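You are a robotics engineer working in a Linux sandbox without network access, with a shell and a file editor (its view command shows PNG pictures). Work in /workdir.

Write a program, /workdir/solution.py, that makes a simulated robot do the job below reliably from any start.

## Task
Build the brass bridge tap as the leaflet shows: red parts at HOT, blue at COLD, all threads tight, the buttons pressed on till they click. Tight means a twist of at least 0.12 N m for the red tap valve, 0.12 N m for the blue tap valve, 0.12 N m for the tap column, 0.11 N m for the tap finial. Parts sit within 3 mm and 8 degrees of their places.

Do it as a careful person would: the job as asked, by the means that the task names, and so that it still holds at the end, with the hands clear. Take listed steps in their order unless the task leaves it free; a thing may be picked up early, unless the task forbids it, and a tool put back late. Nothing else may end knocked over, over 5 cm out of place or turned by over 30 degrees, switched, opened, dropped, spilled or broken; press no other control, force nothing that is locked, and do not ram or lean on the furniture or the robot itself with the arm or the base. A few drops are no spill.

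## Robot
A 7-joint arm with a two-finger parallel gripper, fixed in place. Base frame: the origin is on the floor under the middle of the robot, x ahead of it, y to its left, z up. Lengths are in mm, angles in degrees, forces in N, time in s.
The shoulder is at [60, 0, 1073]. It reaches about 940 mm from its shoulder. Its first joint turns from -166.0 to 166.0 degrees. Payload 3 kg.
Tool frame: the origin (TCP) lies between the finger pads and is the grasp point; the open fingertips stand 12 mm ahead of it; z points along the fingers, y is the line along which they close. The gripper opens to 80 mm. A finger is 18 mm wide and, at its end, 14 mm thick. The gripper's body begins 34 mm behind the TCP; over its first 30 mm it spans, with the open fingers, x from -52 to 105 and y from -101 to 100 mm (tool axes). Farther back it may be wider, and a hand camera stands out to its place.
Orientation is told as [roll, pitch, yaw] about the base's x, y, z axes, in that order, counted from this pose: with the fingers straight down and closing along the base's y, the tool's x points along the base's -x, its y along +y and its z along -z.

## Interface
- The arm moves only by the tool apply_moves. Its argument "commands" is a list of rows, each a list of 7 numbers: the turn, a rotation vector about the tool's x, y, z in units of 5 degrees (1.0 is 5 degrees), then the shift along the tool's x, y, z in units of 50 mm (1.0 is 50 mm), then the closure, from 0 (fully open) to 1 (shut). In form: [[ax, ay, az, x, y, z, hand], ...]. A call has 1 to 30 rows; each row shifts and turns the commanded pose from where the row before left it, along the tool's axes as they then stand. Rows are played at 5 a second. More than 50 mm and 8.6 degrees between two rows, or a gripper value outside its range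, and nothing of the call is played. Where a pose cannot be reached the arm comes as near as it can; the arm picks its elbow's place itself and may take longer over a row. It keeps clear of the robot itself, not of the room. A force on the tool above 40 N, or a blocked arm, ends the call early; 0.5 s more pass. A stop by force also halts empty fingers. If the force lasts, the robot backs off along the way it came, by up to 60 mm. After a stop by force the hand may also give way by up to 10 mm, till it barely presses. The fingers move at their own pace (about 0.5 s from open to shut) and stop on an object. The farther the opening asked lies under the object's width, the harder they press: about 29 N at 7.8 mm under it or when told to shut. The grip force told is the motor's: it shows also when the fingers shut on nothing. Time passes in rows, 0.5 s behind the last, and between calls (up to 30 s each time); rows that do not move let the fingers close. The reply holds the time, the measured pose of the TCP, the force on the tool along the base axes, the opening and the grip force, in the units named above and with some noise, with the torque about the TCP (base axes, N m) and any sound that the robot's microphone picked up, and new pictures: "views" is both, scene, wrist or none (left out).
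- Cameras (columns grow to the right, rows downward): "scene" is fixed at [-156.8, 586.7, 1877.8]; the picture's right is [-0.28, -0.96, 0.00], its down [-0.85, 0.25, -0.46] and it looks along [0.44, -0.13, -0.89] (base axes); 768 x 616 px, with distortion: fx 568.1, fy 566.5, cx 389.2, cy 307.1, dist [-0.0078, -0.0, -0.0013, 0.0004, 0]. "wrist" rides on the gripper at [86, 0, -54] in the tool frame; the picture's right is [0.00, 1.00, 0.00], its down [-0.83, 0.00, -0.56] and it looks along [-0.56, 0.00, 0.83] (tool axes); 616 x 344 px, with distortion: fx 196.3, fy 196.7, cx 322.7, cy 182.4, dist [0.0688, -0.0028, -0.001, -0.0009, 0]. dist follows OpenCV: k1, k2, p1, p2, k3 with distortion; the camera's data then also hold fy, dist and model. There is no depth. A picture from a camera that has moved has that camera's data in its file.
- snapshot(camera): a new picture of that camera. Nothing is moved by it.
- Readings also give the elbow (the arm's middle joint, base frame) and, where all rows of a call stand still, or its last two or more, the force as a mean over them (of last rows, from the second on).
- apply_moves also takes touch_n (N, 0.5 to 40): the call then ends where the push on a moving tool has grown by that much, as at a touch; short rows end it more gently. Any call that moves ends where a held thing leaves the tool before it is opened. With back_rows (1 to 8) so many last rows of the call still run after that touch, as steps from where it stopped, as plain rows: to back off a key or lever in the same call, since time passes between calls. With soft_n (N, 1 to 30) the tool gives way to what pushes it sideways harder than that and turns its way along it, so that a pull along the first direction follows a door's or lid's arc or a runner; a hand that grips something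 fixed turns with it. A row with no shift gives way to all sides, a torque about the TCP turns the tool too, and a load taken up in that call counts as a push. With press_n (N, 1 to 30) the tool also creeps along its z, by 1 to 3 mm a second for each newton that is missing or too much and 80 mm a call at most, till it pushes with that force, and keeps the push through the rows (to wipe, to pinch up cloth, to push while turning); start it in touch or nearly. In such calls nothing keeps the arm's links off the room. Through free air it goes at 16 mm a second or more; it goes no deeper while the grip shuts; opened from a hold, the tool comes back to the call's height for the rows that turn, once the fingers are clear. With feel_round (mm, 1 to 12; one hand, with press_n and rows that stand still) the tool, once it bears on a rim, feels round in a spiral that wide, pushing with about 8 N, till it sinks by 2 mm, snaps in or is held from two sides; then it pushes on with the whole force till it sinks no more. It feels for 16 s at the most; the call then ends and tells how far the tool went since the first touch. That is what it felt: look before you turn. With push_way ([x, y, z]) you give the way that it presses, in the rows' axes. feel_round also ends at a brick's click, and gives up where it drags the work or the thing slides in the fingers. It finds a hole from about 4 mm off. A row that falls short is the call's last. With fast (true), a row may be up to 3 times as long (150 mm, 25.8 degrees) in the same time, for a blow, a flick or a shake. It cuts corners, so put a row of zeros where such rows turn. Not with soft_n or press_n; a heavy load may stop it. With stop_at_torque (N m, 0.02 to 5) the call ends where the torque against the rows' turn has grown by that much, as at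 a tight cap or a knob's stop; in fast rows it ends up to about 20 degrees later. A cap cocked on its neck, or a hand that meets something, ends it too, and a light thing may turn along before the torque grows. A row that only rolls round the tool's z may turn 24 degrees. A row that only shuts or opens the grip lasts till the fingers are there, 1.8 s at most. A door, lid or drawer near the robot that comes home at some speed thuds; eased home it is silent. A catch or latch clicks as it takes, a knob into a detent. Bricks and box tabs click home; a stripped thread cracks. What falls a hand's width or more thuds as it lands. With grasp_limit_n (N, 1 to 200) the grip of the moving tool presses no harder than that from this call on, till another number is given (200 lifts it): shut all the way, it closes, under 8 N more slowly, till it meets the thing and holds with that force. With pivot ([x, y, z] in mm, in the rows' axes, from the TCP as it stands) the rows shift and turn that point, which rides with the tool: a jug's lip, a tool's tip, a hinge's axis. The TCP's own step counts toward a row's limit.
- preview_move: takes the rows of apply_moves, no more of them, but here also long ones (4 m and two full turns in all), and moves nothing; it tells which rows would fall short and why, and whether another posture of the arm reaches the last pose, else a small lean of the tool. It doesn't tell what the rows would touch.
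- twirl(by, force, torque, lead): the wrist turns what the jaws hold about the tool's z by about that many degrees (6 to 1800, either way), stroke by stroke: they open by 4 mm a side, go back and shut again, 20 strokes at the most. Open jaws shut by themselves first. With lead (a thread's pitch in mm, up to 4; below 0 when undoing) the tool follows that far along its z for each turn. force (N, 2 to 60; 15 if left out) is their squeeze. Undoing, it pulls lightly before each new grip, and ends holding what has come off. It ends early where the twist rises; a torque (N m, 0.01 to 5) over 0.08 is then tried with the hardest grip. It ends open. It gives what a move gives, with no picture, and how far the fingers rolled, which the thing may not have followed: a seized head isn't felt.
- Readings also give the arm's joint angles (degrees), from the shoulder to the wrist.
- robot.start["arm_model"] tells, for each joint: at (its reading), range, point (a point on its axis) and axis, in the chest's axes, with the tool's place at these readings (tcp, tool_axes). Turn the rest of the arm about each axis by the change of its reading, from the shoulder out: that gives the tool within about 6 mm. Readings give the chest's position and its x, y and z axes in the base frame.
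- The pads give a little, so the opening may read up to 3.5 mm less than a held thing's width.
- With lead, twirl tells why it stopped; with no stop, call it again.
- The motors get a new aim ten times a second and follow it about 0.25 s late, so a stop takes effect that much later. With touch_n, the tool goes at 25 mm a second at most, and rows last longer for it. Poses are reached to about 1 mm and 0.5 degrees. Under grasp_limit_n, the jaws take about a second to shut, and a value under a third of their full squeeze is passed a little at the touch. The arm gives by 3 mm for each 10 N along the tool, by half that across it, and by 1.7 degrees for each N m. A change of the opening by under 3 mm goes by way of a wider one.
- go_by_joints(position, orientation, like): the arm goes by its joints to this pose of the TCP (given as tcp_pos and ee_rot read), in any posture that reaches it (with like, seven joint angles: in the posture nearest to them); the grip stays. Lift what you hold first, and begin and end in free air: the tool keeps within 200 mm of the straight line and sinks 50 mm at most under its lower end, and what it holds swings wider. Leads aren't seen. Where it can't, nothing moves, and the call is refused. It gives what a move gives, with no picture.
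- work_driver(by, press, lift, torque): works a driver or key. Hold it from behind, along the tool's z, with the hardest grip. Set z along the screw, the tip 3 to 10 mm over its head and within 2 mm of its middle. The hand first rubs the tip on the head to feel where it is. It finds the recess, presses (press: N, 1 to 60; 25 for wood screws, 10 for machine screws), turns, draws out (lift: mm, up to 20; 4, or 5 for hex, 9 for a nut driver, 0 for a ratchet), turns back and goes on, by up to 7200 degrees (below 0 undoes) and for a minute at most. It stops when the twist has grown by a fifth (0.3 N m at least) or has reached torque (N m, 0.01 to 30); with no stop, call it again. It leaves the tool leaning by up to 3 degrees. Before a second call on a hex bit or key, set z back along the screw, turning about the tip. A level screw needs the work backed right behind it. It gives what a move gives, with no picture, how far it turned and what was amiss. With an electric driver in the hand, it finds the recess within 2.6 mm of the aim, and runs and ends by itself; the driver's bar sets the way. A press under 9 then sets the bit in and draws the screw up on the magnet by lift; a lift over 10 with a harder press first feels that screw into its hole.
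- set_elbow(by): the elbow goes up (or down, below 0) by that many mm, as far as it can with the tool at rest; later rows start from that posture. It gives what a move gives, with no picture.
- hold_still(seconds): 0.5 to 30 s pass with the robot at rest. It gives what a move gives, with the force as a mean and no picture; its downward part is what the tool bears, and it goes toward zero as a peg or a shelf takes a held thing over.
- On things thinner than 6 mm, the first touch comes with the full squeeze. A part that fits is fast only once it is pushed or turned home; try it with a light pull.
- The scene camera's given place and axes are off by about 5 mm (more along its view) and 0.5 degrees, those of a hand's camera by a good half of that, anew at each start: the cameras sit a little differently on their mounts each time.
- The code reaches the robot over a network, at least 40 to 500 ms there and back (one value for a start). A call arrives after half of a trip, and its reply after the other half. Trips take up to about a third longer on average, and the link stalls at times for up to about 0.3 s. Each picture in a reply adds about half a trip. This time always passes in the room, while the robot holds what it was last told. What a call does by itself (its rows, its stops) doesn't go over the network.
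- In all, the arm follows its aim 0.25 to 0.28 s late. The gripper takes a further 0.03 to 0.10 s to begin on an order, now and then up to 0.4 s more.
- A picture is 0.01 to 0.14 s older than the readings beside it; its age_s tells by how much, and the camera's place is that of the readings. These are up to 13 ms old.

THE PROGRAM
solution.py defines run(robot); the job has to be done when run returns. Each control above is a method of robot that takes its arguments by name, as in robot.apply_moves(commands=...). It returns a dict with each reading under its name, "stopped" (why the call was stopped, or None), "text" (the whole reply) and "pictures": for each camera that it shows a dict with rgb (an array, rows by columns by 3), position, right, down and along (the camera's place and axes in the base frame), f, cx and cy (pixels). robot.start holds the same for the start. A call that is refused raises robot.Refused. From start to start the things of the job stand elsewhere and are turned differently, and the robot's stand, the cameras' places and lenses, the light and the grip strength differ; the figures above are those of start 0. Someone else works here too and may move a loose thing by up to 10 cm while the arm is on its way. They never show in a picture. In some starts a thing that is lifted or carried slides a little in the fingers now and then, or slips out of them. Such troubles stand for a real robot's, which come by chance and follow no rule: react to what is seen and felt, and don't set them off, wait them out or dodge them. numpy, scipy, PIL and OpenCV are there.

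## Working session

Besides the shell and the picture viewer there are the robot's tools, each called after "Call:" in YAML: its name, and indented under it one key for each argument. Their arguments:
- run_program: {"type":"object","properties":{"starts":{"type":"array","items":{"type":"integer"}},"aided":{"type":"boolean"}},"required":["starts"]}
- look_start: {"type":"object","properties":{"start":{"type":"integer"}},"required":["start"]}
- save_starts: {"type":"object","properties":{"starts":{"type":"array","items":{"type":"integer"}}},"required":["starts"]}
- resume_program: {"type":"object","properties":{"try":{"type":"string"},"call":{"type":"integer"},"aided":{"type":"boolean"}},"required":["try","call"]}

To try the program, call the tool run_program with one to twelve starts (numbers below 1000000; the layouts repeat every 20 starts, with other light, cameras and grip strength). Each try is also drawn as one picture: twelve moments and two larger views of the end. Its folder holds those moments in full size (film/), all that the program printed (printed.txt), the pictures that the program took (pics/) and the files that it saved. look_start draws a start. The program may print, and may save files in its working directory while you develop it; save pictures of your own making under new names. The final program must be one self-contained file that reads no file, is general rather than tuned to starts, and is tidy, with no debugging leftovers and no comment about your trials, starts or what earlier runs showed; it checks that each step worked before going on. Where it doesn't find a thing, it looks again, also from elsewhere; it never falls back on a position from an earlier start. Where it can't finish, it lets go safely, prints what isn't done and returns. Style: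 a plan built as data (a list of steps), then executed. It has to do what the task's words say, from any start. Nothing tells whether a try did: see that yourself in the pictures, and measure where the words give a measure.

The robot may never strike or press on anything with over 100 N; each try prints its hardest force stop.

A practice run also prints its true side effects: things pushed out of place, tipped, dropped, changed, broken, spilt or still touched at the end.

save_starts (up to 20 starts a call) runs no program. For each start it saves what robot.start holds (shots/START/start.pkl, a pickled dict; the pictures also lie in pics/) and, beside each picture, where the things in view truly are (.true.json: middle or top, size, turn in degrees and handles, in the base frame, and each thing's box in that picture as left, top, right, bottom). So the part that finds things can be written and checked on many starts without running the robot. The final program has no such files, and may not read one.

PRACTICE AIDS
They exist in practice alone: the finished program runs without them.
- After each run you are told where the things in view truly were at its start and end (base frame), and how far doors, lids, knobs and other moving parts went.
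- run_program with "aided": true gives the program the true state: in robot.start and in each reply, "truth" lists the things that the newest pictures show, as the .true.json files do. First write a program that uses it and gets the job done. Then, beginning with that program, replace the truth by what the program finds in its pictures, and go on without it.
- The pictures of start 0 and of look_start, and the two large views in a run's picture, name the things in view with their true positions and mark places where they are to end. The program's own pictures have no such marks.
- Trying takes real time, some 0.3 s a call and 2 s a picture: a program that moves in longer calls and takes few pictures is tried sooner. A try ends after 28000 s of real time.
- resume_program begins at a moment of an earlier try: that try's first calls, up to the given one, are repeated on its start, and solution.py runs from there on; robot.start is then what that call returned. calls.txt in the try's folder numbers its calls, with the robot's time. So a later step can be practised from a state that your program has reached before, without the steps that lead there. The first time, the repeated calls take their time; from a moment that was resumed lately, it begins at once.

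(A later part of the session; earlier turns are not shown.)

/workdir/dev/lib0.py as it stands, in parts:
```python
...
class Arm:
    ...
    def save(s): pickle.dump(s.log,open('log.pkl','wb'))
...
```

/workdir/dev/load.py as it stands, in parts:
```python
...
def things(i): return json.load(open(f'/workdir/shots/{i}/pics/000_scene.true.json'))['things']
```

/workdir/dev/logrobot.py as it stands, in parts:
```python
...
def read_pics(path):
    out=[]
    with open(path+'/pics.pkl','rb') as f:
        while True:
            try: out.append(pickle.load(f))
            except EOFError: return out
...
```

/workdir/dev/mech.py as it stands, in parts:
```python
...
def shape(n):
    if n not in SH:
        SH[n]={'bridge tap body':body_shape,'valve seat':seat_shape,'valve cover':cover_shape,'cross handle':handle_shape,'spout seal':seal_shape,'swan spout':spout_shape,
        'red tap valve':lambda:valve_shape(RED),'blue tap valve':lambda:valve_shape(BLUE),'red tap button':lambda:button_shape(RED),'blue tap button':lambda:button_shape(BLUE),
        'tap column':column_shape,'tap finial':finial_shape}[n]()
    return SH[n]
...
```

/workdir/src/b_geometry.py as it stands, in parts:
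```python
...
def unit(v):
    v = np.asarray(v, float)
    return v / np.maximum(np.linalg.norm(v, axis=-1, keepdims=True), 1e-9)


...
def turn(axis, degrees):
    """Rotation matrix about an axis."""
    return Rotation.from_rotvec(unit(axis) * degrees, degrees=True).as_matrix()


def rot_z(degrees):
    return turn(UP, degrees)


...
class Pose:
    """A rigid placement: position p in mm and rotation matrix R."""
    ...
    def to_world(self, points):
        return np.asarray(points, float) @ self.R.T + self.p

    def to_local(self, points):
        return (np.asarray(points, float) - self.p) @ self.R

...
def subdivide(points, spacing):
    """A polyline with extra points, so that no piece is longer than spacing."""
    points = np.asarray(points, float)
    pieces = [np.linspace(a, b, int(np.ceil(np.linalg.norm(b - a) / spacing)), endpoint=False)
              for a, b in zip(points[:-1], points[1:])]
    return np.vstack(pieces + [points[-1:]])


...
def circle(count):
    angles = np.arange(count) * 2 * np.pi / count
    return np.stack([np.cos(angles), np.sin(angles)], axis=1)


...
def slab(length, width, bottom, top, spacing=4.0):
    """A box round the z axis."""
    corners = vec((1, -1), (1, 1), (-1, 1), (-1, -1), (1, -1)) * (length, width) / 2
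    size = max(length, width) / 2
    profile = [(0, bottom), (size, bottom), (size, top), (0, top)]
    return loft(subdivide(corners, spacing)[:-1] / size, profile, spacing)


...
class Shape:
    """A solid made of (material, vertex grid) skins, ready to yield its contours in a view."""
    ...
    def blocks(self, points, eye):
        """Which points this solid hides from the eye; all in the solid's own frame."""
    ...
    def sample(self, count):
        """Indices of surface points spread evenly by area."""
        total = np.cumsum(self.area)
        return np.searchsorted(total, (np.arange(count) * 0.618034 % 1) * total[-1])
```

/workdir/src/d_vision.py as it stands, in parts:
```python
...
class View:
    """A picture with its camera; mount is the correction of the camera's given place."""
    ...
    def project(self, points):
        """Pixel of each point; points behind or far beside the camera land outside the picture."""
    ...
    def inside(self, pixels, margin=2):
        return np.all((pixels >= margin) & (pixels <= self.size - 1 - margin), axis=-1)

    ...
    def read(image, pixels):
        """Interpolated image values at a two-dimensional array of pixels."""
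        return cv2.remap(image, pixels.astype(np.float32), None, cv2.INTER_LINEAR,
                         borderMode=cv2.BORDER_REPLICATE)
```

View /workdir/tmp/a.png

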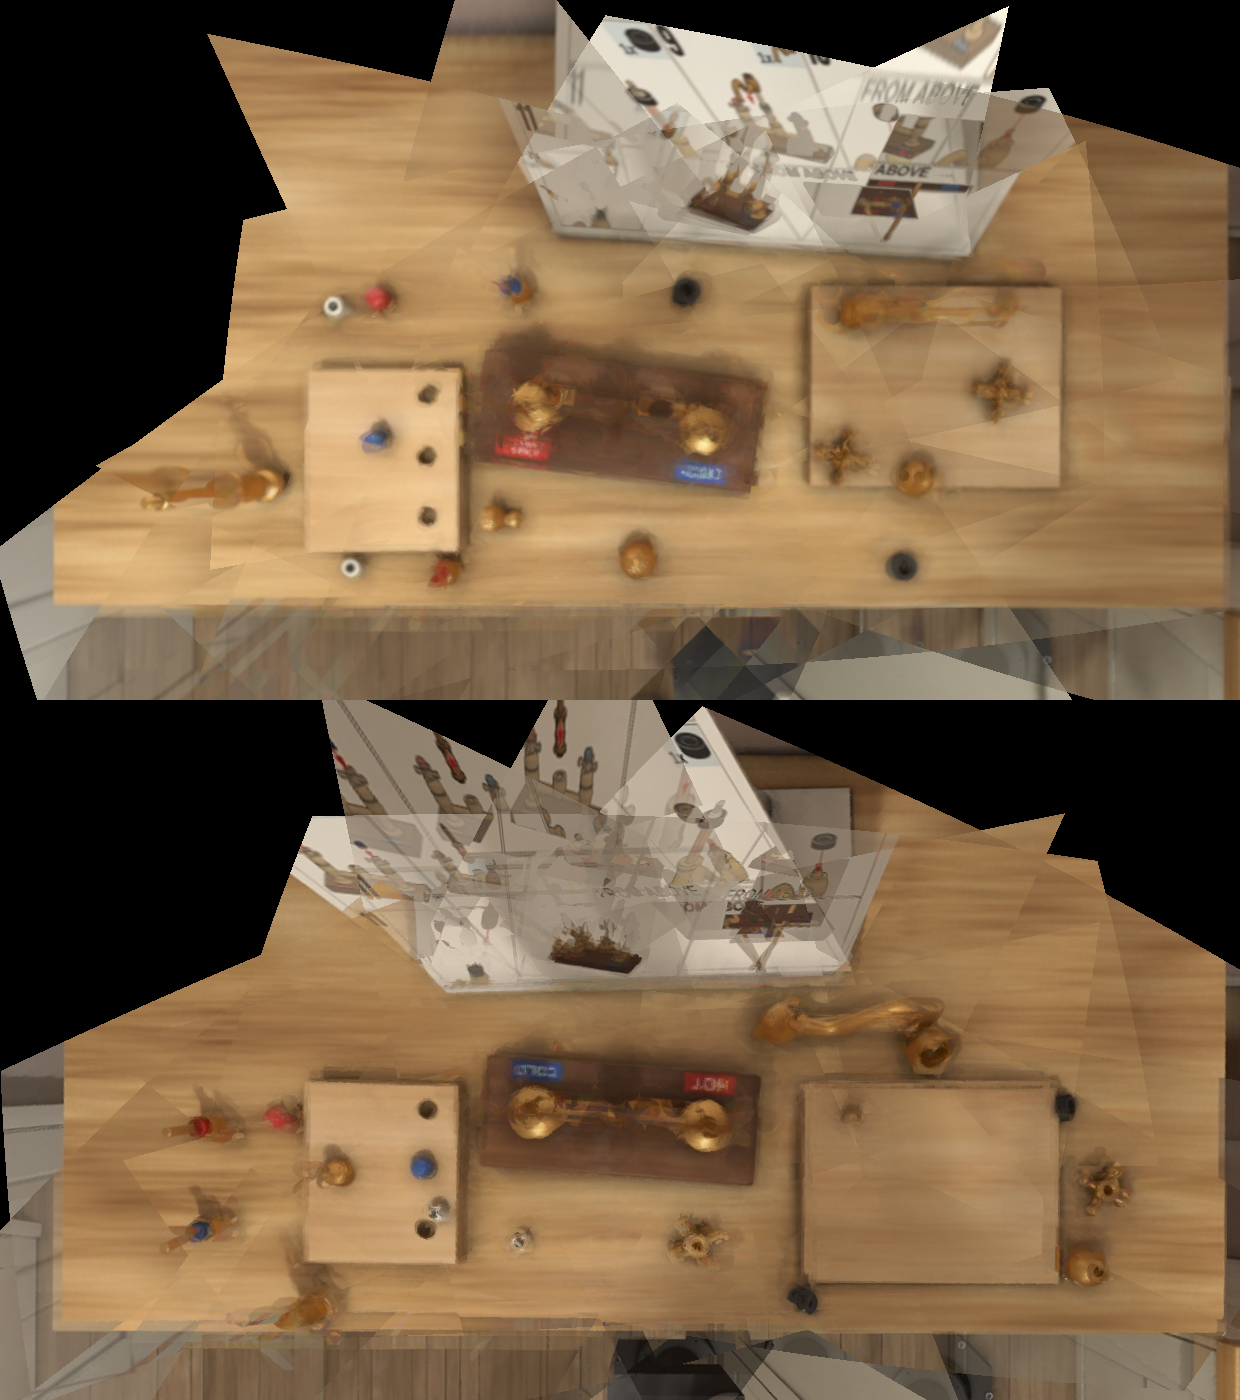

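```bash
cd /workdir; cat > tmp/d3.py <<'EOF'
import sys; sys.path.insert(0,'/workdir/dev')
from mech import *
cal=pickle.load(open('tmp/cal.pkl','rb'))
rows=[]; ims=[]
for n in cal:
    P=read_pics(f'runs/011_start{n}')[:13]; mount=Pose(*cal[n]['mount']); b=Pose(*cal[n]['body'])
    vs=[View(p['pictures']['wrist'],mount) for p in P]; items=[]
    for t in things(n%20)[1:]:
        if t['tilt']>1 or t['name'] in('parts block','swan spout'): continue
        it=[[shape(t['name']),Pose((*t['centre'][:2],t['foot_top_z'][0]-0.3+b.p[2]-903.7),rot_z(t['yaw']+30*('tap valve' in t['name']))),vs]]
        items.append(it[0])
    items.append([shape('bridge tap body'),b,vs]); refs=[]
    for v in vs:
        g=np.stack(np.meshgrid(np.arange(-380,380,9.),np.arange(-380,380,9.)),-1); W=np.dstack([g+b.p[:2],np.full(g.shape[:2],903.7)])
        uv=v.project(W); ok=v.inside(uv)&(uv[...,1]<230); f=v.read(v.logs,uv)[ok]
        w=f[(f[:,2]>0.25)&(f[:,0]>np.percentile(f[:,0],40))]; ref=np.median(w,0); refs.append(ref)
        for sh,pose,_ in items:
            i=sh.sample(300 if sh.radius<100 else 1200); X=pose.to_world(sh.points[i]); N=sh.normals[i]@pose.R.T
            vis=(dot(N,unit(v.eye-X))>0.45)&~sh.blocks(sh.points[i]+sh.normals[i]*1.5,pose.to_local(v.eye)); uv=v.project(X); vis&=v.inside(uv)&(uv[:,1]<230)
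            if sh.radius<100 and np.linalg.norm(v.eye-pose.p)>430: continue
            if vis.any(): rows.append(np.c_[v.read(v.logs,uv[vis][None])[0]-ref,sh.point_material[i][vis],np.full(vis.sum(),n)])
        g=np.stack(np.meshgrid(np.arange(-420,420,11.),np.arange(-130,130,11.)),-1); yaw={20:-45,21:-45,23:-90,24:-45,25:-45,26:-45,27:-90,28:-90,30:-45,31:-135}[n]
        W=Pose((*b.p[:2],903.7),rot_z(yaw)).to_world(np.dstack([g,0*g[...,0]])).reshape(-1,3); uv=v.project(W); ok=v.inside(uv)&(uv[:,1]<230)
        for sh,pose,_ in items: ok&=~sh.blocks(pose.to_local(W),pose.to_local(v.eye))
        if ok.any(): rows.append(np.c_[v.read(v.logs,uv[ok][None])[0]-ref,np.full(ok.sum(),6),np.full(ok.sum(),n)])
    print(n,np.mean(refs,0).round(2),np.std(refs,0).round(3))
R=np.vstack(rows); np.save('tmp/pix.npy',R)
for m,name in enumerate('brass white black red blue walnut wood'.split()):
    r=R[R[:,3]==m]; print(name,len(r),*[np.percentile(r[:,c],[3,15,50,85,97]).round(2) for c in range(3)])
col=[(0,200,255),(255,255,255),(128,128,128),(0,0,255),(255,80,0),(80,0,160),(0,200,0)]
pan=[]
for (a,ra),(c,rc) in (((2,(-1.3,1.2)),(0,(-2.2,0.9))),((2,(-1.3,1.2)),(1,(-1.0,1.2))),((1,(-1.0,1.2)),(0,(-2.2,0.9)))):
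    im=np.zeros((500,500,3),'f4')
    for m in range(7):
        r=R[R[:,3]==m]; h=np.histogram2d(r[:,c],r[:,a],250,[rc,ra])[0][::-1]; h=cv2.resize(cv2.GaussianBlur(h,(0,0),1),(500,500)); im+=np.clip(h/np.percentile(h[h>0.02],97),0,1)[...,None]**0.5*col[m]*0.8
    pan.append(np.clip(im,0,255))
cv2.imwrite('tmp/a.png',np.hstack(pan))
EOF
python tmp/d3.py
```

```text
20 [4.95 0.16 0.36] [0.071 0.006 0.015]
21 [5.13 0.15 0.29] [0.077 0.006 0.008]
23 [4.87 0.18 0.32] [0.063 0.008 0.011]
24 [4.82 0.21 0.36] [0.102 0.012 0.014]
25 [4.98 0.2  0.37] [0.085 0.01  0.024]
26 [5.13 0.24 0.33] [0.077 0.012 0.015]
27 [4.82 0.25 0.39] [0.065 0.008 0.012]
28 [5.   0.18 0.32] [0.074 0.008 0.014]
30 [4.96 0.22 0.37] [0.086 0.012 0.019]
31 [4.9  0.21 0.3 ] [0.053 0.007 0.012]
brass 24463 [-1.12 -0.75 -0.4  -0.08  0.28] [-0.1   0.04  0.12  0.25  0.34] [-0.11  0.1   0.22  0.44  0.68]
white 5837 [-0.74 -0.4   0.08  0.33  0.48] [-0.19 -0.17 -0.14 -0.08 -0.01] [-0.28 -0.26 -0.23 -0.14 -0.04]
black 6800 [-2.05 -1.43 -1.02 -0.66 -0.35] [-0.18 -0.16 -0.1  -0.02  0.07] [-0.33 -0.3  -0.23 -0.09  0.06]
red 3233 [-1.09 -0.85 -0.52 -0.26 -0.03] [0.17 0.35 0.58 0.76 0.88] [-0.3  -0.25 -0.12  0.11  0.25]
blue 3624 [-0.94 -0.67 -0.37 -0.13  0.07] [-0.53 -0.44 -0.29 -0.1   0.05] [-0.82 -0.77 -0.64 -0.4  -0.11]
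walnut 21493 [-1.29 -1.   -0.73 -0.45 -0.09] [-0.35  0.06  0.13  0.17  0.37] [-0.66 -0.15 -0.06  0.03  0.15]
wood 96692 [-0.77 -0.39 -0.06  0.15  0.28] [-0.06 -0.03  0.01  0.06  0.11] [-0.11 -0.05  0.    0.05  0.14][ WARN:0@11.867] global loadsave.cpp:1063 imwrite_ Unsupported depth image for selected encoder is fallbacked to CV_8U.
```

View /workdir/tmp/a.png

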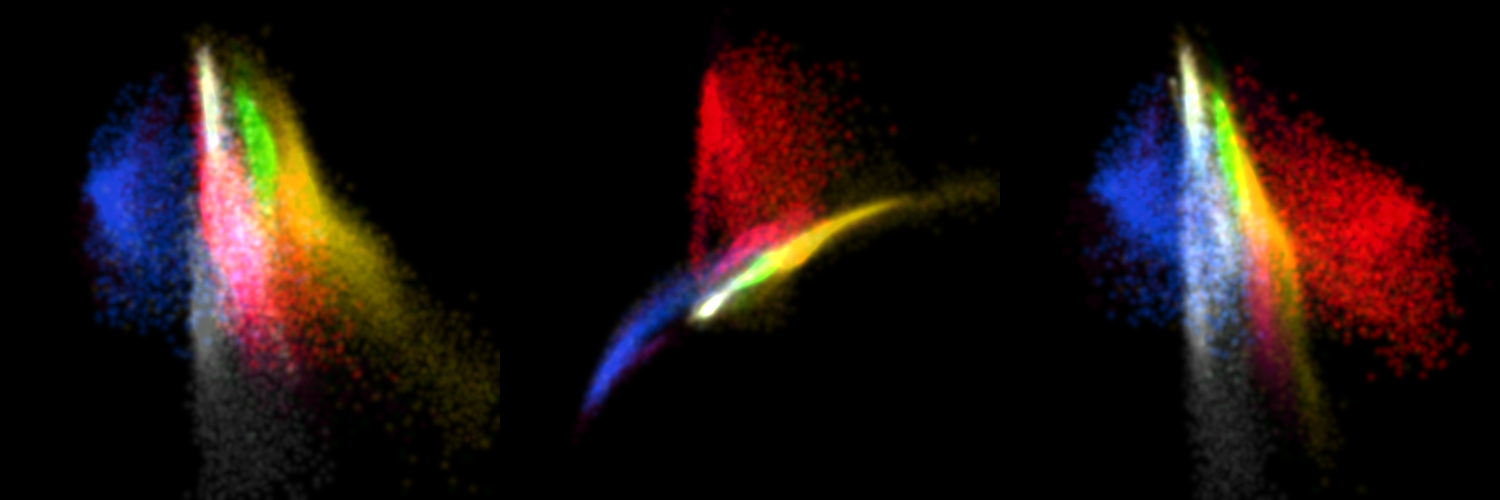

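```bash
cd /workdir; cat > tmp/d4.py <<'EOF'
import sys; sys.path.insert(0,'/workdir/dev')
from mech import *
from scipy.optimize import least_squares
# leaflet corners in the scene picture of start 0
s=pickle.load(open('shots/0/start.pkl','rb')); v=View(s['pictures']['scene'],Pose())
cal=pickle.load(open('tmp/cal.pkl','rb'))
P=read_pics('runs/011_start27')[:13]; mount=Pose(*cal[27]['mount'])
def sheet(w,l,t):
    g=slab(w,l,-1.5,0,8.0)+(0,l/2,0)
    return Shape([(WHITE,g@turn(vec(1,0,0),90-t).T)],voxel=3)
for n,p0,yaw in ((30,(549,675),-49),(25,(658,382),-43),(20,(645,735),-45)):
    P=read_pics(f'runs/011_start{n}')[:13]; mount=Pose(*cal[n]['mount']); vs=[View(p['pictures']['wrist'],mount) for p in P]
    st=pickle.load(open(f'runs/011_start{n}/start.pkl','rb')); sv=View(st['pictures']['scene'],Pose())
    pose=Pose((*p0,cal[n]['body'][0][2]),rot_z(yaw))@Pose((0,-97,0))
    ims=[]
    for v in [sv]+[vs[i] for i in (2,6,7,8)]:
        im=v.rgb[:,:,::-1].copy()
        for t,c in ((26,(0,255,0)),):
            o=subdivide(vec((-207,0,0),(207,0,0),(207,296,0),(-207,296,0),(-207,0,0)),6)@turn(vec(1,0,0),90-t).T
            for q in v.project(pose.to_world(o)): cv2.circle(im,tuple(q.astype(int)),1,c,-1)
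        ims.append(im[:344,:616])
    cv2.imwrite(f'tmp/l{n}.png',np.hstack(ims[:3]))
cv2.imwrite('tmp/a.png',np.vstack([cv2.imread(f'tmp/l{n}.png') for n in (30,25,20)]))
EOF
python tmp/d4.py
```

```text
(no output)
```

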